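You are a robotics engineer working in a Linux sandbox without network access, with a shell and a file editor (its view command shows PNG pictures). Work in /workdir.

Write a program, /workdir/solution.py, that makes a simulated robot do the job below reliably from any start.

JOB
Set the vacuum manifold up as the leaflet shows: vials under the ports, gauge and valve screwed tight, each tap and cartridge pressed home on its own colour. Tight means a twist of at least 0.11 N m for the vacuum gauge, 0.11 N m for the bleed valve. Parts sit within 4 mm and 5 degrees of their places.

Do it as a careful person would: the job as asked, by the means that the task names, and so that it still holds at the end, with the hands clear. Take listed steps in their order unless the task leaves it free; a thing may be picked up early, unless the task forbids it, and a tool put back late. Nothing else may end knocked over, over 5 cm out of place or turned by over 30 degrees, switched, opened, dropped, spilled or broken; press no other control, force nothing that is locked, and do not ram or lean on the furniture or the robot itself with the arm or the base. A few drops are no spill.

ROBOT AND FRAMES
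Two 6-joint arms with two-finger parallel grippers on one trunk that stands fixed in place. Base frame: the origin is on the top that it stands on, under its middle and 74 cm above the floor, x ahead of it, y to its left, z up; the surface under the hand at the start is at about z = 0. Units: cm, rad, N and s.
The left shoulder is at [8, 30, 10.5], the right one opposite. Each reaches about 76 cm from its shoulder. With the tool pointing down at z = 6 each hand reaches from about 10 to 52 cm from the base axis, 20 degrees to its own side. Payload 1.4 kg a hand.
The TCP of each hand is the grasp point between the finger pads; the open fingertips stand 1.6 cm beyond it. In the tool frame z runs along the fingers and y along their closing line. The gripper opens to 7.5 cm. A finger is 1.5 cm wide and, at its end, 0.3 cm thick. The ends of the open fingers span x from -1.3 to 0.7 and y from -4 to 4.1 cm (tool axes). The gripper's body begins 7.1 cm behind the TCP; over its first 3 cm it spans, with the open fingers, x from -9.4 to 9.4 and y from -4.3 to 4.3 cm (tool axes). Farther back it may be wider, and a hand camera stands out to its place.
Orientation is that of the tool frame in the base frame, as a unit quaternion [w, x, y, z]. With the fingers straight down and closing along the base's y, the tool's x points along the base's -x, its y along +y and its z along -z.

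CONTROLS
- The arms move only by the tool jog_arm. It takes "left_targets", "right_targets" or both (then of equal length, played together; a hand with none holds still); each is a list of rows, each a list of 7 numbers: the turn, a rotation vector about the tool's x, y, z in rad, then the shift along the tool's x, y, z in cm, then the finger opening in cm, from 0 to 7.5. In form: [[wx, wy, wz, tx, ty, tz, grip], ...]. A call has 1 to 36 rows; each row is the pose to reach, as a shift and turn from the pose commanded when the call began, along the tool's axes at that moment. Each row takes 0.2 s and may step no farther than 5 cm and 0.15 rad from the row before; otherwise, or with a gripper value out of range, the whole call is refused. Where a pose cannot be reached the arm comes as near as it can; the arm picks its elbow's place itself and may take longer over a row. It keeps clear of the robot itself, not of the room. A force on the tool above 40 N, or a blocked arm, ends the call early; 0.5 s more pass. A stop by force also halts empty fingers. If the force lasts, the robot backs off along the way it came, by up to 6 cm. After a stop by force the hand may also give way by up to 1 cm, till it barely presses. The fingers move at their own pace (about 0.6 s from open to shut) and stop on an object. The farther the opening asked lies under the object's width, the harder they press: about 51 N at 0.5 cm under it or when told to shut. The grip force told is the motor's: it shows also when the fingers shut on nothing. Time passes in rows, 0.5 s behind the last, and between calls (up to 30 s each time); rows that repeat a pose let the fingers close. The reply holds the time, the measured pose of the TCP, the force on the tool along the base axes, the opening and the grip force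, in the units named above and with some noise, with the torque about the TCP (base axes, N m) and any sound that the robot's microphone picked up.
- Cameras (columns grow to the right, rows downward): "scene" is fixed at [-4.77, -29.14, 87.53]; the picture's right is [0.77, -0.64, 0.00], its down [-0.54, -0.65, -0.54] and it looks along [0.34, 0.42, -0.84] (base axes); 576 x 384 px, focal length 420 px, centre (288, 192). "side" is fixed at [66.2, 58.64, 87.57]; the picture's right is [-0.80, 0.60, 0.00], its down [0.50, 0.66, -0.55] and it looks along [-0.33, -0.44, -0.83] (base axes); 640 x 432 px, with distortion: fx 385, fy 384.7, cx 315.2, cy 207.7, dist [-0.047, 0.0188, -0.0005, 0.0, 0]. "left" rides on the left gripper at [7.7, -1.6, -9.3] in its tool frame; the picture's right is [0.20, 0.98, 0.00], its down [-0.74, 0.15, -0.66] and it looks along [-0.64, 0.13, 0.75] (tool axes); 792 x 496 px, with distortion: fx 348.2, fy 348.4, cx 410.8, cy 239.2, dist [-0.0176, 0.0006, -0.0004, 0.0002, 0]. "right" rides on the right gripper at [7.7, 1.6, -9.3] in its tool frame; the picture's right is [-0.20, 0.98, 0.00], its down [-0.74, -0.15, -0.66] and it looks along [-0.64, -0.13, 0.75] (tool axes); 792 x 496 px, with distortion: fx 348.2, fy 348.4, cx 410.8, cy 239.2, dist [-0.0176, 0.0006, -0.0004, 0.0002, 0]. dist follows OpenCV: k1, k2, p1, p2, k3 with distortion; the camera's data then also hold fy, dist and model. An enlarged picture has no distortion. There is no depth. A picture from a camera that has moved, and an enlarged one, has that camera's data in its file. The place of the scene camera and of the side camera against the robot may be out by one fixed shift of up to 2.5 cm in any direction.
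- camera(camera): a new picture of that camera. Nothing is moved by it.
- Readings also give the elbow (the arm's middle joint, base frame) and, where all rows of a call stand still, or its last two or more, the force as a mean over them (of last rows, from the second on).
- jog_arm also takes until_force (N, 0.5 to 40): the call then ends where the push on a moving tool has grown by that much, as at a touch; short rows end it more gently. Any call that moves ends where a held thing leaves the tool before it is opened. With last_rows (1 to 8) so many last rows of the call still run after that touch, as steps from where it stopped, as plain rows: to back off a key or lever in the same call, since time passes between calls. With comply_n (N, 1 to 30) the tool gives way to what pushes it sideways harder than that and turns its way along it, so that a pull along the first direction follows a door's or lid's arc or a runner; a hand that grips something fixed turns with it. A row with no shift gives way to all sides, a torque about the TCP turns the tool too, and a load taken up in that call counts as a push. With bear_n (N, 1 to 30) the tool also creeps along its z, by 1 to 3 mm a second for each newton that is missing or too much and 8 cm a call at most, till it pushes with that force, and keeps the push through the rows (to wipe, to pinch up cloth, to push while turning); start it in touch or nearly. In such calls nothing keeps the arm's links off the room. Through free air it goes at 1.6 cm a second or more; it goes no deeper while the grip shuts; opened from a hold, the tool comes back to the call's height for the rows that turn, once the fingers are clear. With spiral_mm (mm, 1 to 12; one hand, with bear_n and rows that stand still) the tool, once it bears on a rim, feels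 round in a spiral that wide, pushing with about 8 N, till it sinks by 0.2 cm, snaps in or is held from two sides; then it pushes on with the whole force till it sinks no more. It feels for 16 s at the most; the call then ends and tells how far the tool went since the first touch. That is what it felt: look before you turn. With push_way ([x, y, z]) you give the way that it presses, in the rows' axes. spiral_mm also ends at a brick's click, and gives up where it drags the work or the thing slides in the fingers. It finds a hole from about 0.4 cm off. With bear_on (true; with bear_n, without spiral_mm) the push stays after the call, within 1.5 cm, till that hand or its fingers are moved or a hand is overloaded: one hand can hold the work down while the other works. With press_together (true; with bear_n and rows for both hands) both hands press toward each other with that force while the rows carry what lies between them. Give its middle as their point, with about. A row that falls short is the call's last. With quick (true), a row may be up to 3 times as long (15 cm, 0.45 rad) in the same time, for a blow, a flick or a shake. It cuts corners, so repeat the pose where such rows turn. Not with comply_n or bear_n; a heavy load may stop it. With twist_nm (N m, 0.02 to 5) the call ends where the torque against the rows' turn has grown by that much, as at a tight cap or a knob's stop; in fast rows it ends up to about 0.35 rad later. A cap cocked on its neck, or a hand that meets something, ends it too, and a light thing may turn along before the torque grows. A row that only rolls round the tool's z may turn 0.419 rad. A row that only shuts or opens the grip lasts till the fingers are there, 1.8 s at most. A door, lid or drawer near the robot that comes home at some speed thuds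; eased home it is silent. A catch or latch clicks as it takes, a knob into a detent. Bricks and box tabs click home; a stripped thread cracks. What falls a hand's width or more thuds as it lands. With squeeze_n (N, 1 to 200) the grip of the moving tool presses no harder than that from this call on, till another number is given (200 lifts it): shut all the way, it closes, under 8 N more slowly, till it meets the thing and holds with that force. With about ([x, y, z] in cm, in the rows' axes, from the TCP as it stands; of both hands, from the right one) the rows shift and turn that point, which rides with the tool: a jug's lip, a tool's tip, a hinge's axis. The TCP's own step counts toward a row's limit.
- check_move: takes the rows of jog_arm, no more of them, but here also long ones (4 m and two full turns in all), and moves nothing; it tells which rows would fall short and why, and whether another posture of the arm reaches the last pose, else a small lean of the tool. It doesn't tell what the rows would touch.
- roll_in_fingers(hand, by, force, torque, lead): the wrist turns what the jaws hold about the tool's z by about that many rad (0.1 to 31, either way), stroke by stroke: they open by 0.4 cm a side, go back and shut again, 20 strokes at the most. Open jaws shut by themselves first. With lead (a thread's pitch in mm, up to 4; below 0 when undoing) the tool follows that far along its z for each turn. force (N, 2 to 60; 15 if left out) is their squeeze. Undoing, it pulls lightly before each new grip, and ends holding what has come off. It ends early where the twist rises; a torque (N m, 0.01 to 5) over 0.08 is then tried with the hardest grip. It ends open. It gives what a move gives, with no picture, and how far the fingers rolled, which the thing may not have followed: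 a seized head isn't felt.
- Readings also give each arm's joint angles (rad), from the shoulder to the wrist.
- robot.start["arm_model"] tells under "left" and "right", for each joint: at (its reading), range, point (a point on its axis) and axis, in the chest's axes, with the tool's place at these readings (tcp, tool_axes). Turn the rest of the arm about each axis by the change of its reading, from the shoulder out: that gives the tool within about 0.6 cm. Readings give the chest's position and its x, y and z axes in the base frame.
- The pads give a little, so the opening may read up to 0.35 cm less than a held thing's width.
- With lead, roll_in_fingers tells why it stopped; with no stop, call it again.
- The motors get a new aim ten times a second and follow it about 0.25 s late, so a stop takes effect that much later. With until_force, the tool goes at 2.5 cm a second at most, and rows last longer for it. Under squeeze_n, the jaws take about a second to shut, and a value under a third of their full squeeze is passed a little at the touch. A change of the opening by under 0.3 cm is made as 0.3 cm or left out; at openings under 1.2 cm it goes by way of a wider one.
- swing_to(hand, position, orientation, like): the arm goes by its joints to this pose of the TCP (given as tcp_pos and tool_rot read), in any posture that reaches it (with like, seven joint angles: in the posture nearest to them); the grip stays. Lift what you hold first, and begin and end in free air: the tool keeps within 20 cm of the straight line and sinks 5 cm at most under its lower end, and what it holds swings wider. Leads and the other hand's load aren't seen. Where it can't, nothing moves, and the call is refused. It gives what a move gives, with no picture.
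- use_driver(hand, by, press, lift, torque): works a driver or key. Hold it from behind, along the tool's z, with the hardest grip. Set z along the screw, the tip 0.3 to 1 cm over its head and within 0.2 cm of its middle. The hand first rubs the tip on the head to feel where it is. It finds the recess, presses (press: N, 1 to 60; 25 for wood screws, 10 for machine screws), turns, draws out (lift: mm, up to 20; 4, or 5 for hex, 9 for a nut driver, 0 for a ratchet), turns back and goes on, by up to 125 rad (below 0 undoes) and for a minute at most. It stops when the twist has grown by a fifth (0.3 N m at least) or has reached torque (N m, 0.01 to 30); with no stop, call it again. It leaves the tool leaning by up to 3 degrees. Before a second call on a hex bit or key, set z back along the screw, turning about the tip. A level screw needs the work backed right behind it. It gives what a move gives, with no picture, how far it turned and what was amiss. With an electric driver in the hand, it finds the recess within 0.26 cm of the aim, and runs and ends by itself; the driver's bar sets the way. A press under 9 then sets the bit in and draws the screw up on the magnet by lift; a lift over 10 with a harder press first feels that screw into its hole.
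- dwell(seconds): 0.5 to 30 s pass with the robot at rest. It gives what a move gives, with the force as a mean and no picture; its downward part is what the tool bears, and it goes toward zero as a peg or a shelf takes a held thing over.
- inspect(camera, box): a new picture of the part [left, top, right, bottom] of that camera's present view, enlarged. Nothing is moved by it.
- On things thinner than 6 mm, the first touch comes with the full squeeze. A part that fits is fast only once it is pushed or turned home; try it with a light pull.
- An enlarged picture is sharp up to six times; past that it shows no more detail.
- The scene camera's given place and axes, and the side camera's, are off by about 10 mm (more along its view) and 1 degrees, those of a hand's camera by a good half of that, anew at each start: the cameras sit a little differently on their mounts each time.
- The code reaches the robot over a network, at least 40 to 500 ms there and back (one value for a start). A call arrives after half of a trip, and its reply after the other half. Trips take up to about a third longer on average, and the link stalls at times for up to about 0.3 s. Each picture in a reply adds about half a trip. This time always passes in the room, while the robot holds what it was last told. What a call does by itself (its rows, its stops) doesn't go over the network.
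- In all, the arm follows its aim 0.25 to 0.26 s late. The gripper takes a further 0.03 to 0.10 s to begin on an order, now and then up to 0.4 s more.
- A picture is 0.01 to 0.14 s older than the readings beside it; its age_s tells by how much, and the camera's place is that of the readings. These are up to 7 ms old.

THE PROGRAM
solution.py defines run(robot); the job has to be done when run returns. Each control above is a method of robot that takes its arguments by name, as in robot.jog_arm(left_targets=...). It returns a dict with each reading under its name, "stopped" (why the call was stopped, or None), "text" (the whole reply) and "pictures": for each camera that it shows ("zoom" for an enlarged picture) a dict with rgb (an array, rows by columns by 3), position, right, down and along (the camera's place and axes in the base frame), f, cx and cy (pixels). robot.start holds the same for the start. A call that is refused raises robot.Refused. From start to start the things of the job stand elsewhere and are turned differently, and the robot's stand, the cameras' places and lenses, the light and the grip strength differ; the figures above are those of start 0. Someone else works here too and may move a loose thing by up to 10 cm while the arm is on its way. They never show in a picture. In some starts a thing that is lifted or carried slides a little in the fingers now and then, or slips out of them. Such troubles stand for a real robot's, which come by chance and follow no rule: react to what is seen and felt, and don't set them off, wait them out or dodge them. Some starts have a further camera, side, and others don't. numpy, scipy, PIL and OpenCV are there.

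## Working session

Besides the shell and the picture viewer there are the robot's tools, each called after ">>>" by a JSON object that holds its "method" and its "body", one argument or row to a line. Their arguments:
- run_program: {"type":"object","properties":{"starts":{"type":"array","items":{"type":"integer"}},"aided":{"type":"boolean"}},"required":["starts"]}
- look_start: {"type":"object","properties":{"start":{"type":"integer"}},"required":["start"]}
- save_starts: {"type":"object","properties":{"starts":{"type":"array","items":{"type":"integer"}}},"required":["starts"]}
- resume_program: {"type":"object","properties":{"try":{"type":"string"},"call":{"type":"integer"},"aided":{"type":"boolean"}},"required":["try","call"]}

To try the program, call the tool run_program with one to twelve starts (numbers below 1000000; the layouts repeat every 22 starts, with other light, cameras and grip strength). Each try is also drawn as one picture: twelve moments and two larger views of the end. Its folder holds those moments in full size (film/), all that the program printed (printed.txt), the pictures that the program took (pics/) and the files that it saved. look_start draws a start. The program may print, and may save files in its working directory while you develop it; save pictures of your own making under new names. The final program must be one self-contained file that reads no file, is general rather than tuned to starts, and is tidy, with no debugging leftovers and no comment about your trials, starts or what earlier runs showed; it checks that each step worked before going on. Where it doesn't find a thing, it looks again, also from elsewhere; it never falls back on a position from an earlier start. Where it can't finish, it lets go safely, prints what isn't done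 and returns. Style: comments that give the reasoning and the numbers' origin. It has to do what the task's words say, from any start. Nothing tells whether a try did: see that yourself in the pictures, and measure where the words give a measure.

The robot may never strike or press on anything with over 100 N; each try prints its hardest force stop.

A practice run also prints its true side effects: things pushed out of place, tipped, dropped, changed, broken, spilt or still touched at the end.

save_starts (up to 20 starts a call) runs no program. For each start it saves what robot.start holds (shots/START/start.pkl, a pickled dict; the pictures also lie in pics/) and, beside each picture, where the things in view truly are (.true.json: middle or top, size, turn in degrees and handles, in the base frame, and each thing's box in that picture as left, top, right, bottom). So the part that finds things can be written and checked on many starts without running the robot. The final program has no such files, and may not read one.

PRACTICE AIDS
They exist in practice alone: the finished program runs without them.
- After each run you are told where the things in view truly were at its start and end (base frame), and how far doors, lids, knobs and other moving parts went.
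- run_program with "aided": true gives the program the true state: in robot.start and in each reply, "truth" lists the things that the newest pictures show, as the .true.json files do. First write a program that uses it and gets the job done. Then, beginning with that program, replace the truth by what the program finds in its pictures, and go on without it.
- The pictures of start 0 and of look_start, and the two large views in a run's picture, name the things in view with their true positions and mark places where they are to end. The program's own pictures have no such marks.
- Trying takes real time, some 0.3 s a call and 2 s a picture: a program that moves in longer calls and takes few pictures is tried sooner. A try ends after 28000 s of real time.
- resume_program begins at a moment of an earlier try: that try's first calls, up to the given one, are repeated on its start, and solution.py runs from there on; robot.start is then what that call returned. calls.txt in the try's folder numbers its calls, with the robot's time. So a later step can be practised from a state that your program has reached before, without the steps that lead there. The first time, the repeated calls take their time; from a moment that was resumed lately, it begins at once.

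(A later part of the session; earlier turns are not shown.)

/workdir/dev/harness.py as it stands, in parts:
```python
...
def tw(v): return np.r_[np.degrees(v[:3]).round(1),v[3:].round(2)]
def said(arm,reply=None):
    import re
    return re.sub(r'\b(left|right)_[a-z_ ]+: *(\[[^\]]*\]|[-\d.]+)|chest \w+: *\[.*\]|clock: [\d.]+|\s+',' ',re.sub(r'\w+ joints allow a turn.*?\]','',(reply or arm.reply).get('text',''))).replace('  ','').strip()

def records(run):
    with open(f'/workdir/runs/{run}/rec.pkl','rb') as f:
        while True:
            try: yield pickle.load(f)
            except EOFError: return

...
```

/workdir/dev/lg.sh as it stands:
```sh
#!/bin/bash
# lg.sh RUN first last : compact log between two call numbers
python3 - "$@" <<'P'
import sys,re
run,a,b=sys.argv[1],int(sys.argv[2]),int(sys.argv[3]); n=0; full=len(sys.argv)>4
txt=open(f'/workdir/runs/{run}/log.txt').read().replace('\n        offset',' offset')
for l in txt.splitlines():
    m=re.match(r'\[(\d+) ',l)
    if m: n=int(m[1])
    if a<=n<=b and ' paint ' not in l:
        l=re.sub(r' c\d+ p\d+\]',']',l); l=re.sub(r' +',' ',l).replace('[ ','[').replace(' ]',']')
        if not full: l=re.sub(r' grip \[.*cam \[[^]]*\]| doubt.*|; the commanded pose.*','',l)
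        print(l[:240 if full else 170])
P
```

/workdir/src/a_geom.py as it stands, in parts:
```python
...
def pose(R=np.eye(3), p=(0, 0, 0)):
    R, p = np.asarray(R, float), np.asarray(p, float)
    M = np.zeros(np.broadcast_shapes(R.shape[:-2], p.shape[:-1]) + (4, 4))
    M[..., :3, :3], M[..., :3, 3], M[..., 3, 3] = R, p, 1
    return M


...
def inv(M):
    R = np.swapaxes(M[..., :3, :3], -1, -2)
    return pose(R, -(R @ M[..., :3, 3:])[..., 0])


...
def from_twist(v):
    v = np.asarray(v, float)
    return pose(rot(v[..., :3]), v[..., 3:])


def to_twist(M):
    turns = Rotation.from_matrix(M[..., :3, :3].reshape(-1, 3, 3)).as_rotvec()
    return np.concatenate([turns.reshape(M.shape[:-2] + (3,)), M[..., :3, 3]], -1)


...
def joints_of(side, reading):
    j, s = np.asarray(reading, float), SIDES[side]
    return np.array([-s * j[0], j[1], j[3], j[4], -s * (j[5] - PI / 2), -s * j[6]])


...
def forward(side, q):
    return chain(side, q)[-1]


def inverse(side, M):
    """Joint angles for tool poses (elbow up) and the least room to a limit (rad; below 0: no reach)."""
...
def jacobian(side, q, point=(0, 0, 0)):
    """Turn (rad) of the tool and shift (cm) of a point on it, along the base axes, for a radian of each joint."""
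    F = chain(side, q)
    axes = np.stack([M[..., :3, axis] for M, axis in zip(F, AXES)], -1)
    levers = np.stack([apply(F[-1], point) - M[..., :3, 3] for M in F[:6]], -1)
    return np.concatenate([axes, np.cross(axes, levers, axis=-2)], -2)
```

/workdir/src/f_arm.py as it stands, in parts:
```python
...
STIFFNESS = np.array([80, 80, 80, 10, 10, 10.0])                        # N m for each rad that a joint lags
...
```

```bash
cd /workdir/dev; sed -n '/^def forward/,$p' ../src/a_geom.py; cat > dz.py <<'E'
# dz.py RUN side [a b]: believed lag against that told by the force readings
from harness import *
from m_job import *
np.set_printoptions(precision=3,suppress=True,linewidth=200)
def series(run,side):
    T=None
    for c,n,k,o,*_ in records(run):
        if n=='swing_to' and k['hand']==side:
            w=k['orientation']; T=pose(Rotation.from_quat(np.roll(w,-1)).as_matrix()); T[:3,3]=k['position']
        elif n=='jog_arm' and side+'_targets' in k and T is not None:
            T=T@from_twist(np.array(k[side+'_targets'][-1][:6]))
        else: continue
        q=joints_of(side,o[side+'_joint angles']); aim=inverse(side,T)[0]
        J=jacobian(side,q,np.zeros(3)); tau=-(J[:3].T@o[side+'_torque']+J[3:].T@o[side+'_wrist_force']/100)
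        yield c,n,k,o,q,aim,tau/STIFFNESS,T
if __name__=='__main__':
  run,side=sys.argv[1:3]; a,b=map(int,sys.argv[3:5])
  for c,n,k,o,q,aim,l,T in series(run,side):
    d=aim-q-l
    if a<=c<=b: print(c,n[:3],len(k.get(side+'_targets',[])),'q',q.round(2),'desync',d,'tw',tw(to_twist(inv(forward(side,q+l))@T)),said(None,o)[:60])
E
python dz.py 015_start52 left 176 290 | cut -c1-190 | awk 'NR%2==0 || /25[0-9] |24[0-9] /'
```

```text
def forward(side, q):
    return chain(side, q)[-1]


def inverse(side, M):
    """Joint angles for tool poses (elbow up) and the least room to a limit (rad; below 0: no reach)."""
    R = M[..., :3, :3]
    W = M[..., :3, 3] - R @ TCP_OFFSET - LINKS[0] * [1, SIDES[side], 1]
    yaw = np.arctan2(W[..., 1], W[..., 0])
    c, s = np.cos(yaw), np.sin(yaw)
    ahead = c[..., None] * R[..., 0, :] + s[..., None] * R[..., 1, :]      # rows of R in the arm's plane
    across = c[..., None] * R[..., 1, :] - s[..., None] * R[..., 0, :]
    swing = -np.arcsin(np.clip(across[..., 2], -1, 1))
    pitch = (np.arctan2(ahead[..., 2], R[..., 2, 2]) + 1.2) % (2 * PI) - 1.2
    roll = np.arctan2(across[..., 0], across[..., 1])
    r = np.hypot(W[..., 0], W[..., 1]) - LINKS[1, 0] - WRIST * np.sin(pitch)
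    h = W[..., 2] - WRIST * np.cos(pitch)
    cos = (r * r + h * h - UPPER ** 2 - FORE ** 2) / (2 * UPPER * FORE)
    bend = np.arccos(np.clip(cos, -1, 1))
    shoulder = np.arctan2(r, h) - np.arctan2(FORE * np.sin(bend), UPPER + FORE * np.cos(bend))
    q = np.stack([yaw, shoulder, bend + FORE_BEND, pitch - shoulder - bend - FORE_BEND, swing, roll], -1)
    room = np.minimum(q - Q_LOW, Q_HIGH - q).min(-1)
    # A nearly straight elbow, or a wrist near the base axis, makes the joints race: count both as limits.
    return q, np.minimum.reduce([room, (0.97 - cos) * 2, (np.hypot(W[..., 0], W[..., 1]) - 7) / 20])


def jacobian(side, q, point=(0, 0, 0)):
    """Turn (rad) of the tool and shift (cm) of a point on it, along the base axes, for a radian of each joint."""
    F = chain(side, q)
    axes = np.stack([M[..., :3, axis] for M, axis in zip(F, AXES)], -1)
    levers = np.stack([apply(F[-1], point) - M[..., :3, 3] for M in F[:6]], -1)
    return np.concatenate([axes, np.cross(axes, levers, axis=-2)], -2)
179 jog 24 q [-0.55  0.63  1.1   1.08 -0.49 -0.91] desync [ 0.001 -0.001  0.017 -0.043 -0.034  0.008] tw [-0.1  -2.4  -0.3  -0.64 -0.13  0.51] 
182 jog 4 q [-0.48  0.77  1.21  0.88 -0.4  -0.9 ] desync [-0.009  0.002  0.003 -0.023 -0.011  0.   ] tw [ 0.6  -1.1   0.   -0.04 -0.52  0.05] 
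183 jog 2 q [-0.48  0.77  1.2   0.9  -0.39 -0.89] desync [ 0.011  0.036  0.026  0.259 -0.027  0.044] tw [-14.8    9.4    8.5    4.25   7.41   0.25] 
184 jog 2 q [-0.48  0.77  1.19  0.9  -0.39 -0.89] desync [ 0.014  0.037  0.032  0.273 -0.039  0.051] tw [-16.3    9.4    9.     4.22   8.19   0.24] 
186 jog 5 q [-0.48  0.77  1.1   1.01 -0.41 -0.89] desync [-0.003 -0.008 -0.005  0.009 -0.003 -0.002] tw [ 0.1  -0.3  -0.1  -0.15 -0.01 -0.49] 
189 jog 5 q [-1.16 -0.19  2.34  1.16 -1.07  1.4 ] desync [-0.003  0.01   0.007 -0.008 -0.043  0.009] tw [-0.3   2.5   1.    0.4   0.23 -0.1 ] 
194 jog 2 q [-1.17 -0.21  2.34  1.18 -1.04  1.39] desync [-0.009 -0.006  0.007 -0.023 -0.003  0.011] tw [-1.1   0.   -0.2  -0.16  0.29 -0.11] 
196 jog 2 q [-1.18 -0.19  2.34  1.19 -1.05  1.38] desync [ 0.003  0.005  0.009  0.008 -0.026 -0.012] tw [ 0.5   1.6   0.3   0.24 -0.24  0.07] 
200 jog 4 q [-1.16 -0.16  2.39  1.1  -1.05  1.39] desync [-0.008 -0.006  0.002 -0.047  0.017  0.032] tw [-2.   -1.3  -0.2  -0.45  0.8  -0.08] 
202 jog 14 q [-1.16 -0.19  2.41  1.07 -1.04  1.42] desync [ 0.008  0.007  0.004  0.025  0.036 -0.016] tw [ 1.9  -1.9   0.5  -0.58 -0.7   0.36] 
204 jog 4 q [-1.16 -0.18  2.4   1.07 -1.05  1.41] desync [ 0.011  0.002  0.01   0.052  0.021 -0.025] tw [ 2.6  -0.9   1.4  -0.29 -1.19  0.37] 
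206 jog 8 q [-1.16 -0.22  2.31  1.19 -1.03  1.41] desync [ 0.005 -0.005 -0.     0.006  0.074 -0.011] tw [ 0.9  -4.2  -0.7  -1.1  -0.41  0.31] 
219 jog 7 q [ 1.25 -0.46  1.4   1.19 -0.   -0.  ] desync [ 0.     0.006 -0.004  0.035  0.059 -0.02 ] tw [ 3.4   2.1  -1.1   0.75 -1.08 -0.08] 
241 jog 24 q [-1.14 -0.17  2.24  0.51 -0.51 -0.61] desync [-0.032 -0.001 -0.009 -0.03  -0.048 -0.014] tw [ 0.2  -3.3  -0.5  -0.94 -0.87 -0.33] stops so far: 1
243 jog 6 q [-1.06  0.05  2.3   0.18 -0.43 -0.53] desync [-0.032 -0.003 -0.002 -0.023  0.013 -0.019] tw [ 2.6  -0.9  -0.4  -0.08 -1.61 -0.44] stops so far: 1
244 jog 2 q [-1.06  0.04  2.3   0.17 -0.41 -0.54] desync [-0.031 -0.021 -0.013 -0.086  0.027 -0.039] tw [ 5.8  -4.6  -3.7  -2.15 -2.95 -0.88] stops so far: 1
245 jog 2 q [-1.06  0.04  2.3   0.17 -0.4  -0.53] desync [-0.034 -0.02  -0.014 -0.079  0.032 -0.041] tw [ 5.8  -4.3  -3.4  -2.   -2.95 -0.91] stops so far: 1
246 jog 2 q [-1.06  0.04  2.3   0.17 -0.42 -0.54] desync [-0.036 -0.015 -0.005 -0.03   0.025 -0.051] tw [ 3.9  -1.4  -2.6  -0.48 -2.18 -0.81] stops so far: 1
247 jog 2 q [-1.06  0.04  2.3   0.18 -0.4  -0.54] desync [-0.039 -0.017 -0.011 -0.067  0.05  -0.053] tw [ 6.5  -2.8  -3.5  -1.31 -3.21 -0.98] stops so far: 1
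248 jog 4 q [-1.08  0.06  2.33  0.12 -0.45 -0.55] desync [-0.04  -0.002 -0.004 -0.029 -0.04  -0.016] tw [ 0.6  -2.8  -0.1  -0.56 -1.2  -0.39] stops so far: 1
249 jog 2 q [-1.08  0.04  2.3   0.17 -0.44 -0.55] desync [-0.025 -0.003  0.006  0.088  0.017 -0.025] tw [-0.7   4.6   1.8   2.32  0.25 -0.78] stops so far: 1
250 jog 2 q [-1.08  0.04  2.3   0.19 -0.43 -0.54] desync [-0.03  -0.004 -0.007  0.013  0.036 -0.032] tw [ 2.8   1.1  -0.5   0.54 -1.53 -0.66] stops so far: 1
251 jog 4 q [-1.07  0.07  2.34  0.12 -0.44 -0.54] desync [-0.034 -0.009 -0.002 -0.039 -0.018 -0.026] tw [ 1.8  -2.8  -1.3  -0.78 -1.49 -0.46] stops so far: 1
252 jog 2 q [-1.07  0.07  2.34  0.12 -0.44 -0.54] desync [-0.032 -0.009 -0.01  -0.045 -0.03  -0.025] tw [ 1.5  -3.7  -1.6  -1.33 -1.5  -0.45] stops so far: 1
253 jog 2 q [-1.07  0.07  2.34  0.12 -0.44 -0.54] desync [-0.031  0.001  0.007  0.007 -0.015 -0.022] tw [ 0.1   0.2   0.4   0.72 -0.55 -0.34] stops so far: 1
254 jog 2 q [-1.07  0.07  2.34  0.12 -0.44 -0.54] desync [-0.032 -0.003  0.    -0.003 -0.015 -0.027] tw [ 0.6  -0.7  -0.4   0.16 -0.91 -0.42] stops so far: 1
255 jog 2 q [-1.07  0.08  2.34  0.1  -0.45 -0.54] desync [-0.032 -0.002 -0.002 -0.006 -0.004 -0.025] tw [ 1.3  -0.6  -0.3   0.13 -1.16 -0.45] stops so far: 1
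256 jog 5 q [-1.07  0.    2.27  0.25 -0.44 -0.55] desync [-0.03  -0.002 -0.014  0.069  0.042 -0.038] tw [ 1.8   3.7   0.3   1.47 -1.03 -0.93] stops so far: 1
258 jog 32 q [ 1.71 -0.18  2.35  1.08  0.81  1.61] desync [0.012 0.012 0.01  0.043 0.039 0.024] tw [ 2.   -2.4  -1.7  -0.26 -1.06  0.3 ] stops so far: 1
260 jog 9 q [ 1.74 -0.13  2.42  0.97  0.8   1.64] desync [0.013 0.01  0.007 0.046 0.05  0.04 ] tw [ 1.8  -3.2  -0.7  -0.56 -0.99  0.28] stops so far: 1
262 jog 8 q [ 1.74 -0.18  2.37  1.06  0.8   1.63] desync [ 0.011  0.01  -0.008  0.031 -0.058  0.032] tw [ 1.1   3.2   0.1   1.04 -0.32 -0.45] stops so far: 1
264 jog 18 q [ 0.92  0.12  1.9   1.47 -0.29  0.75] desync [-0.013  0.     0.025  0.012 -0.031  0.008] tw [-0.2   2.7   1.7   0.6  -0.3   0.28] stops so far: 1
267 jog 2 q [ 0.95  0.25  2.07  1.17 -0.28  0.72] desync [ 0.004  0.004  0.037  0.04  -0.01   0.007] tw [ 2.6   3.7   1.4   1.56 -1.23  0.63] stops so far: 1
269 jog 2 q [ 0.93  0.27  2.11  1.1  -0.31  0.72] desync [-0.009  0.003  0.038  0.056 -0.023  0.002] tw [ 2.3   4.9   2.3   1.8  -1.49  0.4 ] stops so far: 1
271 jog 5 q [ 0.93  0.21  2.03  1.24 -0.29  0.72] desync [-0.009 -0.02   0.019 -0.051  0.032  0.008] tw [-0.7  -3.3   0.1  -1.05 -0.06  0.22] stops so far: 1
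276 jog 3 q [-0.83 -0.64  2.4   0.73 -1.1  -0.85] desync [-0.038  0.015 -0.013  0.152 -0.038 -0.072] tw [-2.4   0.9   4.5   0.92  1.47 -0.63] stops so far: 1
282 jog 2 q [-0.84 -0.65  2.38  0.77 -1.11 -0.87] desync [-0.056  0.001 -0.02   0.012 -0.022 -0.102] tw [ 2.3  -1.3  -5.   -0.61 -1.24 -0.87] stops so far: 1
286 jog 2 q [-0.84 -0.64  2.38  0.77 -1.11 -0.87] desync [-0.051  0.008 -0.013  0.06  -0.042 -0.065] tw [ 0.1  -1.1   0.2  -0.02 -0.07 -0.68] stops so far: 1
288 jog 2 q [-0.85 -0.64  2.38  0.77 -1.11 -0.87] desync [-0.041  0.005 -0.012  0.082 -0.068 -0.06 ] tw [-1.8  -1.9   1.3  -0.2   0.77 -0.51] stops so far: 1
```

```bash
cd /workdir; grep -H STOPPED runs/015_start*/log.txt | sed 's/runs.015_start//; s/.log.txt//; s/ c[0-9]* p[0-9]*//; s/STOPPED jog_arm stopped in//' | cut -c1-90; cd dev; python tv.py 015_start51 236,237,265,266 2; cp ../v/a.png ../v/b.png;  python tv.py 015_start55 181,182,196,197 2; python - <<'E'
import cv2,numpy as np
cv2.imwrite('/workdir/v/a.png',np.vstack([cv2.imread('/workdir/v/b.png'),cv2.imread('/workdir/v/a.png')]))
E
```

```text
46:[183 t480]  row 11 (left hand): the arm was blocked; the commanded pose is now the meas
48:[242 t527]  row 11 (left hand): the arm was blocked; the commanded pose is now the meas
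49:[364 t710]  row 7 (right hand): the arm was blocked; the commanded pose is now the meas
51:[271 t612]  row 10 (right hand): the arm was blocked; the commanded pose is now the mea
51:[273 t616]  row 12 (right hand): the arm was blocked; the commanded pose is now the mea
51:[275 t621]  row 13 (right hand): the arm was blocked; the commanded pose is now the mea
51:[277 t625]  row 13 (right hand): the arm was blocked; the commanded pose is now the mea
51:[279 t630]  row 13 (right hand): the arm was blocked; the commanded pose is now the mea
52:[233 t537]  row 10 (right hand): the arm was blocked; the commanded pose is now the mea
```

View /workdir/v/a.png

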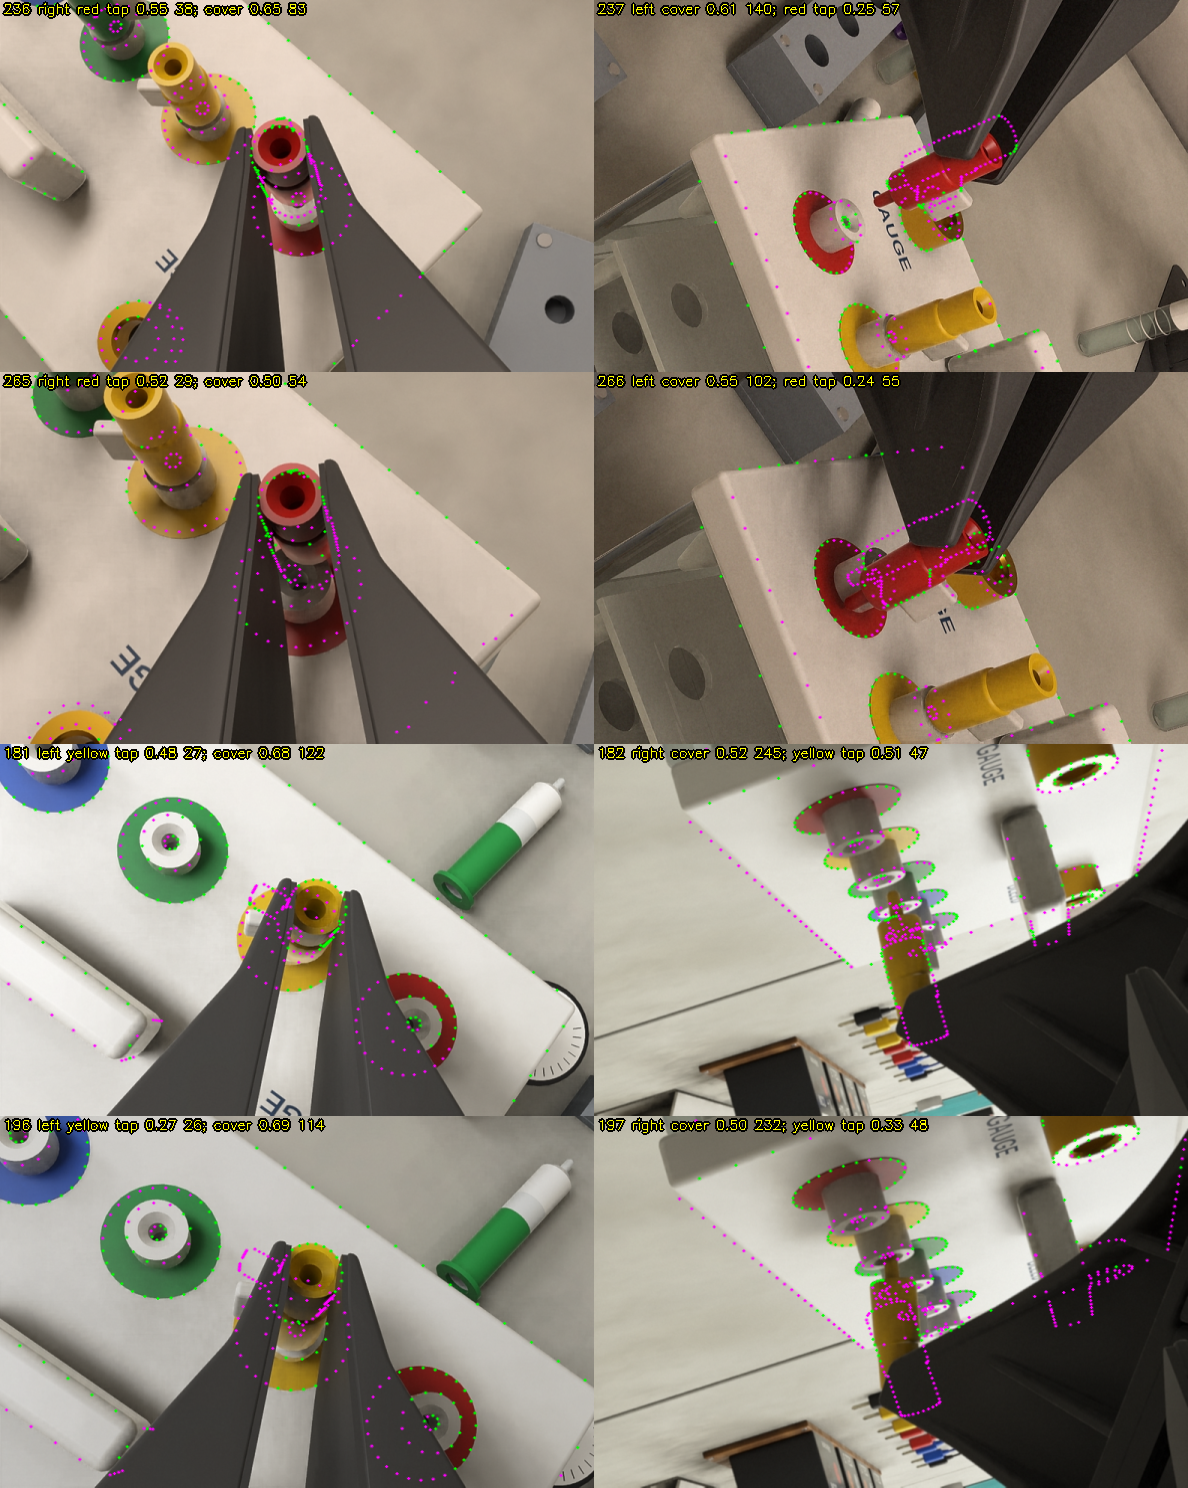

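```bash
cd /workdir; sed -n '/^class Outline/,$p' src/b_vision.py; sed -n '/def take/,/def shown\|def lookouts/p' src/h_eyes.py
```

```text
class Outline:
    """The edges of a shape at pose M that a picture should show: pixels, normals and looks."""

    def __init__(self, picture, shape, M, screens=()):
        self.picture, self.faint = picture, shape.faint
        rows = shape.seen_from(apply(inv(M), picture.pose[:3, 3]))
        self.all = len(rows)
        to_camera = inv(picture.pose) @ M
        P = apply(to_camera, rows[:, :3])
        keep = (P[:, 2] > 2) & picture.inside(picture.pixels(P))
        keep[keep] = ~hidden(screens, apply(M, rows[keep, :3]), picture.pose[:3, 3], -0.1)
        self.rows = rows[keep]
        self.points, self.look = self.rows[:, :3], self.rows[:, 9:]
        self.scale = picture.f / P[keep, 2].mean() if keep.any() else 1         # px for a cm
        self.place(M)

    def place(self, M):
        to_camera = inv(self.picture.pose) @ M
        self.uv, along, out = self.picture.pixels(apply(to_camera, np.vstack(
            [self.points, self.points + 0.01 * self.rows[:, 3:6], self.points + 0.01 * self.rows[:, 6:9]]))
        ).reshape(3, -1, 2)
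        normal = unit((along - self.uv)[:, ::-1] * [1, -1])
        self.normal = normal * np.where((normal * (out - self.uv)).sum(1) < 0, -1, 1)[:, None]

    def contrast(self, reach, step=0.5):
        """How well the picture shows each edge at offsets along its normal (1: a fair edge)."""
        gap = max(1, round(1 / step))
        offsets = np.arange(-round(reach / step) - 2 * gap, round(reach / step) + 2 * gap + 1) * step
        v = self.picture.at(self.uv[:, None] + offsets[:, None] * self.normal[:, None])
        change = v[:, gap:-3 * gap] - v[:, 3 * gap:-gap]
        # In the shade a colour is faint, but its share of the brightness stays. Where that share steps, so does an edge.
        hue = (v[..., 1:3] * self.look[:, None, 1:3]).sum(2) / (v[..., 0] + 12)
        any_step = ~self.look.any(1)[:, None] | (hue[:, :-4 * gap] > np.maximum(hue[:, 4 * gap:], 0) + 0.07)
        strength = np.where(any_step, norm(change[..., :3], axis=2), (change * self.look[:, None]).sum(2))
        # A fair edge steps by 5 % of the brightness round it, and by more than the grain.
        return offsets[2 * gap:-2 * gap], strength / (2.5 + 0.05 * v[:, 2 * gap:-2 * gap, 0]) / self.faint

    def match(self, reach):
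        """For each point the offset (px) of the edge that it most likely is, and whether there is one."""
        offsets, c = self.contrast(reach + 0.5, max(0.5, reach / 16))
        peak = (c[:, 1:-1] >= c[:, :-2]) & (c[:, 1:-1] > c[:, 2:]) & (c[:, 1:-1] > 1)
        merit = peak * np.sqrt(np.abs(c[:, 1:-1])) * np.exp(-0.5 * (offsets[1:-1] / (0.7 * reach)) ** 2)
        k, i = np.arange(len(c)), merit.argmax(1) + 1
        a, b, d = c[k, i - 1], c[k, i], c[k, i + 1]
        fine = 0.5 * (a - d) / np.minimum(a - 2 * b + d, -1e-6) * (offsets[1] - offsets[0])
        return offsets[i] + np.clip(fine, -1, 1), peak.any(1)

    def support(self, moves, slack, count):
        """How well the picture shows about count of the edges, give or take slack, after each of these moves (px)."""
        pick = slice(None, None, max(1, len(self.points) // count))
        uv, normal, look = self.uv[pick] + moves[:, None], self.normal[pick] * slack * 0.8, self.look[pick]
        a, b = self.picture.at(uv - normal), self.picture.at(uv + normal)
        c = np.where(look.any(1), ((a - b) * look).sum(2), 0.6 * norm((a - b)[..., :3], axis=2))
        return np.tanh(np.maximum(c, -2) / (2.5 + 0.025 * (a + b)[..., 0]) / (3 * self.faint)).mean(1)

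    def jacobian(self, M):
        """Pixels along the normal for each unit of a twist in the shape's frame."""
        to_camera = inv(self.picture.pose) @ M
        P = apply(to_camera, self.points)
        g = self.normal * self.picture.f / P[:, 2:]
        g = np.c_[g, -(g * P[:, :2]).sum(1) / P[:, 2]] @ to_camera[:3, :3]
        return np.c_[np.cross(self.points, g), g]


class Fit:
    """pose; info: what the pictures tell about it; seen: edge points in view; score: the share found."""

    def __init__(self, M, info, seen, score):
        self.pose, self.info, self.seen, self.score = M, info, seen, score


def fit(shape, M, pictures, prior, reaches, screens=lambda picture: (), mean=None):
    """Move a shape from M till its edges lie on the pictures' edges. prior: covariance round mean (or M).
    reaches: how far (cm, but 2 px at least) an edge is sought in each round."""
    mean = M if mean is None else mean
    stiffness = np.linalg.inv(prior)
    for n, reach in enumerate(reaches):
        if n % 2 == 0:
            outlines = [o for o in (Outline(p, shape, M, screens(p)) for p in pictures) if len(o.points) > 3]
        if not outlines:
            return Fit(M, np.zeros((6, 6)), 0, 0.0)
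        rows, seen = [], 0
        for o in outlines:
            o.place(M)
            pixels = np.clip(reach * o.scale, 2, 60)
            offset, ok = o.match(pixels)
            rows.append(np.c_[o.jacobian(M), offset, np.full(len(ok), pixels)][ok])
            seen += len(ok)
        rows = np.vstack(rows)
        J, error, pixels = rows[:, :6], rows[:, 6], rows[:, 7]
        back, x = to_twist(inv(M) @ mean), np.zeros(6)
        # Neighbouring points err alike, so each counts as no better than 1.5 px.
        for width in (0.5, 0.35, 0.25, 0.25, 0.25):
            weight = 1 / (1 + ((error - J @ x) / (width * pixels)) ** 2) ** 2 / np.maximum(1.5, pixels / 2) ** 2
            info = J.T @ (J * weight[:, None])
            x = np.linalg.solve(info + stiffness, J.T @ (weight * error) + stiffness @ back)
        M = M @ from_twist(x)
    return Fit(trued(M), info, seen, (np.abs(error - J @ x) < pixels / 2).sum() / seen)


def narrowing(first, last):
    """Reaches for a fit, each two thirds of the one before."""
    return np.geomspace(max(first, last), last, 2 + int(np.log(max(first / last, 1)) / 0.4))


def slide(shape, M, picture, reach, screens=(), keep=1):
    """Poses that show the shape slid across the picture (by up to reach cm) onto the best matches."""
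    o = Outline(picture, shape, M, screens)
    if len(o.points) < 8:
        return [M]
    reach *= o.scale
    step = max(1.5, reach / 14)
    grid = np.arange(-reach, reach + 0.1, step)
    moves = np.stack(np.meshgrid(grid, grid), -1).reshape(-1, 2)
    merit = o.support(moves, step, 150)
    out = []
    for _ in range(keep):
        best = moves[merit.argmax()]
        merit[norm(moves - best, axis=1) < 3 * step] = -1
        out.append(shift(picture.pose[:3, :2] @ best / o.scale) @ M)
    return out
    def take(self, arm, centre=None, radius=None):
        """A picture from a hand, enlarged round a ball if one is given."""
        lens, eye = self.lenses[arm.side], arm.model.camera(arm.q)
        if centre is None:
            picture = Picture(self.robot.camera(camera=arm.side)["pictures"][arm.side])
        else:
            local = apply(inv(eye), centre)
            half = lens.size / 2 * np.clip(radius * lens.f / max(local[2], 1) / (lens.size[1] / 2), 1 / 6, 1)
            middle = np.clip(lens.pixels(local), half, lens.size - half)
            reply = self.robot.inspect(camera=arm.side, box=np.r_[middle - half, middle + half].round().tolist())
            picture = Picture(reply["pictures"]["zoom"], self.balance.get(arm.side))
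        self.balance[arm.side] = picture.balance        # an enlarged picture may show too little bench to tell
        picture.side, picture.opening = arm.side, arm.opening
        picture.q = inverse(arm.side, picture.given @ inv(MOUNTS[arm.side]))[0] + arm.q - arm.read
        picture.robot = [s for each in self.world.arms.values() for s in each.solids() if s.gap(eye[:3, 3]) > 0.5]
        return self.survey.update(picture)


# ======================================================================================
# Finding the big things with no first guess: by their pattern of holes or coloured rings
# ======================================================================================

def round_spots(mask):
    """Middle and longest diameter (px) of each elliptic blob."""
    out = []
    for contour in cv2.findContours(mask.astype(np.uint8), cv2.RETR_LIST, cv2.CHAIN_APPROX_NONE)[0]:
        if 14 < len(contour) < 260:
            (u, v), (a, b), _ = cv2.fitEllipse(contour)
            if a > 0.3 * b and abs(cv2.contourArea(contour) / (PI / 4 * a * b) - 1) < 0.12:
                out.append((u, v, b))
    return out


def dark_spots(picture):
    grey = picture.image[..., 0]
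    ground, dark = (cv2.morphologyEx(grey, cv2.MORPH_CLOSE, np.ones((k, k), np.uint8)) for k in (41, 3))
    out = []
    for level in (0.3, 0.45, 0.6):
        out += [(*s, 0) for s in round_spots(dark < level * ground) if all(norm(np.subtract(s, o[:3])[:2]) > 4 for o in out)]
    return np.reshape(out, (-1, 4))


def colour_share(image, colour):
    """From 0 to 1: how surely each pixel is of this colour, by its hue and its saturation."""
    along = image[..., 1] * colour[1] + image[..., 2] * colour[2]
    across = np.abs(image[..., 1] * colour[2] - image[..., 2] * colour[1])
    return np.clip((along - 2 * across) / (image[..., 0] + 12) / 0.3 - 0.5, 0, 1)


def ring_spots(picture):
    out = []
    for k, colour in enumerate(COLOURS.values()):
        mask = (colour_share(picture.image, colour) > 0.3).astype(np.uint8)
        for contour in cv2.findContours(mask, cv2.RETR_EXTERNAL, cv2.CHAIN_APPROX_NONE)[0]:
            if 20 < len(contour) < 500:
                middle, size, _ = cv2.minAreaRect(contour)
                out.append((*middle, max(size), k))
    return np.reshape(out, (-1, 4))


# For each thing: how its spots are found, their places (x, y, z, label), their diameter, and how many must show.
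PATTERNS = {"holders": (dark_spots, np.c_[HOLDER_HOLES[:10, :3], np.zeros(10)], 1.57, 5),
            "cover": (ring_spots, np.array([[*port, COVER_TOP, k] for k, port in enumerate(PORTS)]), 2.7, 3)}


def find_pattern(thing, picture, screens):
    """The best fit of a thing that stands on the bench to one picture, or None."""
    finder, model, diameter, needed = PATTERNS[thing.kind]
    spots = finder(picture)
    if len(spots) < needed:
        return None
    P = picture.on_level(spots[:, :2], model[0, 2])
    size = spots[:, 2] / picture.f * ((P - picture.pose[:3, 3]) @ picture.pose[:3, 2]) / diameter
    spots, P = (v[(size > 0.6) & (size < 1.5)] for v in (spots, P))
    places, wanted = P[:, 0] + 1j * P[:, 1], model[:, 0] + 1j * model[:, 1]
    guesses = {}
    for i, j in itertools.permutations(range(len(spots)), 2):
        for a in np.flatnonzero((model[:-1, 3] == spots[i, 3]) & (model[1:, 3] == spots[j, 3])):
            scale = (places[j] - places[i]) / (wanted[a + 1] - wanted[a])
            # The holders lie across the bench; a half turn would fit most of their holes too.
            if 0.75 < abs(scale) < 1.3 and (thing.kind != "holders" or abs(np.angle(scale)) < 0.5):
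                off = np.abs((places[i] + (wanted - wanted[a]) * scale)[:, None] - places) + 9 * (model[:, 3:] != spots[:, 3])
                match = tuple(np.where(off.min(1) < 1.0, off.argmin(1), -1))
                guesses[match] = shift(P[i]) @ turn(EZ, np.angle(scale)) @ shift(-model[a, :3])
    ranked = sorted(guesses, key=lambda match: match.count(-1))
    best = None
    for match in ranked[:6]:
        used, M = np.array(match) >= 0, guesses[match]
        if used.sum() < needed or match.count(-1) > ranked[0].count(-1) + 1:
            break
        x = least_squares(lambda x: np.r_[(picture.project(apply(M @ from_twist(x), model[used, :3]))
                                           - spots[np.array(match)[used], :2]).ravel(), x / [0.03, 0.03, 0.1, 1, 1, 1]],
                          np.zeros(6)).x
        result = fit(thing.shape, M @ from_twist(x), [picture], spread(3, 1), narrowing(0.8, 0.1), lambda p: screens)
        if best is None or result.score * result.seen ** 0.3 > best.score * best.seen ** 0.3:
            best = result
    return best if best is not None and best.score > 0.5 and best.seen > 60 else None
```

```bash
cd /workdir; dev/lg.sh 015_start44 722 745 | cut -c1-170; echo; dev/lg.sh 015_start48 412 432 | cut -c1-170; echo; dev/lg.sh 015_start48 501 545 | cut -c1-200; echo; dev/lg.sh 015_start49 355 380 | cut -c1-200
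```

```text
[722 t1175] measure [(1.0, 33, 0), (0.78, 194, 0), (0.0, 12, 0), (0.56, 135, 1), (0.59, 74, 0), (0.99, 97, 0)] offset [0.03 -0.09 0.67] tilt [-1. 2.9] yaw -81.8
[727 t1182] peck 7 start [-0.02 0.03 0.12] left [-0.08 -0.18 0.67] force [1.7 0.9 7.]
[729 t1182] measure [(1.0, 33, 0), (0.77, 192, 0), (0.0, 12, 0), (0.65, 138, 1), (0.64, 70, 1), (0.99, 97, 1)] offset [0.03 -0.12 0.64] tilt [-1.4 2.8] yaw -81.3
[730 t1183] TROUBLE the green cartridge does not go in
[732 t1194] post right stays 548 99 worth 0.51 far 34 up 0.18
[734 t1194] measure [(1.0, 33, 0), (0.74, 291, 0), (0.87, 15, 0), (0.62, 141, 1), (0.71, 79, 1), (0.97, 108, 0)] offset [-0.28 0.19 1.94] tilt [1.4 -0.8] yaw -0.8
[736 t1198] SAID heard: pop
[736 t1198] peck 0 start [-0.05 -0.02 0.05] left [0.4 -0.02 0.88] force [-1.6 -2.2 8.1]
[738 t1198] measure [(0.97, 33, 0), (0.73, 267, 0), (0.0, 0, 0), (0.54, 127, 1), (0.29, 75, 0), (1.0, 101, 0)] offset [0.38 -0.02 0.81] tilt [-1.8 1.4] yaw -0.4
[742 t1204] peck 1 start [-0.05 -0.01 0.12] left [0.25 -0.07 0.83] force [-2.6 -2.9 7.2]
[744 t1204] measure [(1.0, 33, 0), (0.74, 272, 0), (0.0, 0, 0), (0.56, 125, 1), (0.33, 72, 0), (0.97, 101, 0)] offset [0.3 -0. 0.79] tilt [-2.1 1.6] yaw -0.6

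[412 t742] measure [(1.0, 56, 0), (0.72, 220, 0), (0.0, 12, 0), (0.62, 228, 4), (0.77, 77, 0), (0.95, 128, 0)] offset [-0.07 -0.08 2.41] tilt [-0.9 0.6] yaw -110.3
[415 t746] peck 0 start [0.04 -0.02 0.07] left [0.1 -0.11 0.89] force [-1.9 4.8 8.5]
[417 t746] measure [(0.97, 64, 0), (0.73, 179, 0), (0.0, 0, 0), (0.56, 214, 4), (0.71, 76, 0), (0.96, 114, 0)] offset [0.05 -0.04 0.74] tilt [0.4 1.7] yaw -109.7
[420 t751] peck 1 start [-0.06 -0.02 -0.06] left [0.1 -0.09 0.96] force [-1.2 4.5 9.4]
[422 t751] measure [(0.98, 62, 0), (0.71, 181, 0), (0.0, 0, 0), (0.56, 215, 4), (0.73, 78, 0), (0.98, 117, 0)] offset [0.04 -0.04 0.79] tilt [0.8 1.9] yaw -109.9
[424 t755] SAID heard: pop stops so far: 1
[424 t755] peck 2 start [0.03 -0.05 0.04] left [0.03 -0.33 0.82] force [1.9 3.4 8.1]
[426 t755] measure [(0.94, 64, 0), (0.71, 182, 0), (0.45, 11, 0), (0.56, 217, 4), (0.25, 75, 0), (0.98, 120, 0)] offset [-0.02 -0.28 0.71] tilt [-0.9 2.] yaw -110.4
[429 t760] peck 3 start [0. -0.01 -0.12] left [0.03 -0.31 0.86] force [1.3 2.2 7.4]
[431 t760] measure [(0.98, 61, 0), (0.7, 184, 0), (0.2, 5, 0), (0.59, 219, 4), (0.25, 75, 0), (0.97, 117, 0)] offset [0.05 -0.23 0.72] tilt [0.4 2.5] yaw -110.4

[501 t863] measure [(0.36, 45, 0), (0.73, 193, 0), (0.82, 11, 0), (0.56, 324, 1), (0.9, 58, 0), (0.02, 64, 0)] offset [0.05 -0.05 0.01] tilt [0.3 0.1] yaw -16.5
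[501 t863] SET green cartridge
[501 t863] PLAN yellow cartridge 7.4
[503 t868] take yellow cartridge right slant 68 width 1.6 open 3.4 askew 0 score 0.97 114 moved [-0.09 -0.19 -0.01] at [35.63 -27.27 0.95]
[510 t877] close on [-0.16 -0.14 0.05] [-0.14 -0.03 0.] spare 0.9
[511 t879] opening 1.8 want 1.6
[513 t880] in hand 0.79 78 [-1.5 -0.8 2.3 0.2 0.07 0.06] opening 1.8
[516 t897] SAID right hand out of reach, approached as far as the arm can: row 31 (row 31: the arm would meet the other arm; short by 1.1 cm and 0.017 rad) the right fore
[516 t897] TROUBLE the right arm stopped: short by 1.1 cm and 0.017 rad
[517 t898] SAID the right forearm leant on something, up to 5 N stops so far: 1
[518 t899] SAID the right forearm leant on something, up to 5 N stops so far: 1
[519 t900] SAID right hand out of reach, approached as far as the arm can: row 1 (row 1: the arm would meet the other arm; short by 1.3 cm and 0.035 rad) the left forearm
[519 t900] TROUBLE the right arm stopped: short by 1.3 cm and 0.035 rad
[520 t901] SAID the left forearm leant on something, up to 5 N stops so far: 1
[521 t901] SAID the left forearm leant on something, up to 5 N stops so far: 1
[521 t901] stage yellow cartridge 40 cost 5.3 [24. -29.39 0.98] slope 0.04
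[522 t910] SAID the left forearm leant on something, up to 5 N stops so far: 1
[524 t912] in hand 0.97 91 [-0.1 0.1 0.1 0. 0. 0.] opening 1.8
[527 t918] PLAN yellow cartridge 3.4
[528 t925] TROUBLE no free way for the left arm
[528 t925] PLAN yellow cartridge 3.7
[528 t925] TROUBLE no free way for the left arm
[528 t925] PLAN yellow cartridge 5.4
[528 t925] TROUBLE no free way for the left arm
[528 t925] PLAN yellow cartridge 5.7
[528 t925] TROUBLE no free way for the left arm
[528 t925] PLAN yellow cartridge 6.7
[528 t925] TROUBLE no free way for the left arm
[528 t925] PLAN yellow cartridge 7.4
[528 t925] TROUBLE no free way for the left arm
[528 t925] PLAN yellow cartridge 7.7
[531 t965] take yellow cartridge left slant 42 width 1.6 open 3.4 askew 0 score 0.79 96 moved [-0.24 0.23 -0.14] at [24. -29.39 0.98]
[534 t969] close on [-0.15 -0.05 0.1] [-0.09 -0.03 0.05] spare 0.9
[535 t971] opening 1.46 want 1.6
[537 t973] in hand 0.98 60 [0.9 -0.7 1.3 -0. 0.05 -0.1] opening 1.43
[540 t991] post right 571 120 worth 0.65 far 31 up 0.19
[542 t991] measure [(0.93, 54, 0), (0.78, 166, 0), (0.0, 0, 0), (0.7, 47, 1), (0.52, 46, 0), (0.97, 112, 0)] offset [-0.01 -0.02 2.38] tilt [0.8 0.1] yaw -129.5
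[545 t996] peck 0 start [-0.04 0.01 0.12] left [0.02 -0.16 0.89] force [1. 4.9 8.5]

[356 t691] measure [(0.93, 76, 0), (0.75, 170, 0), (0.0, 0, 0), (0.68, 62, 0), (0.61, 76, 0), (0.92, 100, 0)] offset [-0.01 0.03 0.67] tilt [-1.2 -2.] yaw 169.8
[357 t693] TROUBLE the red cartridge does not go in
[357 t693] stage red cartridge 8 cost 4.5 [26.5 -41.21 0.98] slope 0.04
[359 t700] in hand 0.96 75 [-0.1 -0.1 -0.2 -0.04 -0.01 0.05] opening 1.43
[362 t705] PLAN red cartridge 2.7
[364 t710] SAID the right forearm leant on something, up to 23 N stops so far: 1 stopped in row 7 (right hand): the arm was blocked
[364 t710] STOPPED jog_arm stopped in row 7 (right hand): the arm was blocked
[364 t710] TROUBLE the right arm stopped: stopped in row 7 (right hand): the arm was blocked
[368 t722] PLAN red cartridge 3.5
[369 t726] SAID the right forearm leant on something, up to 7 N stops so far: 1
[370 t726] take red cartridge right slant 42 width 1.6 open 3.4 askew 0 score 0.86 107 moved [-0.09 0.16 -0.05] at [26.5 -41.21 0.98]
[371 t728] SAID the right forearm leant on something, up to 7 N stops so far: 1
[374 t732] close on [0.02 0.24 0.1] [0.04 0.11 0.04] spare 0.9
[375 t734] opening 0.0 want 1.6
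[377 t737] TROUBLE the jaws have not shut on the red cartridge as they should
[377 t737] PLAN red cartridge 3.8
[379 t740] take red cartridge right slant 61 width 1.6 open 3.4 askew 0 score 0.0 124 moved [0. 0. 0.] at [26.41 -41.06 0.93]
[379 t740] TROUBLE the red cartridge is not where it was seen
[379 t740] PLAN yellow cartridge 4.1
```

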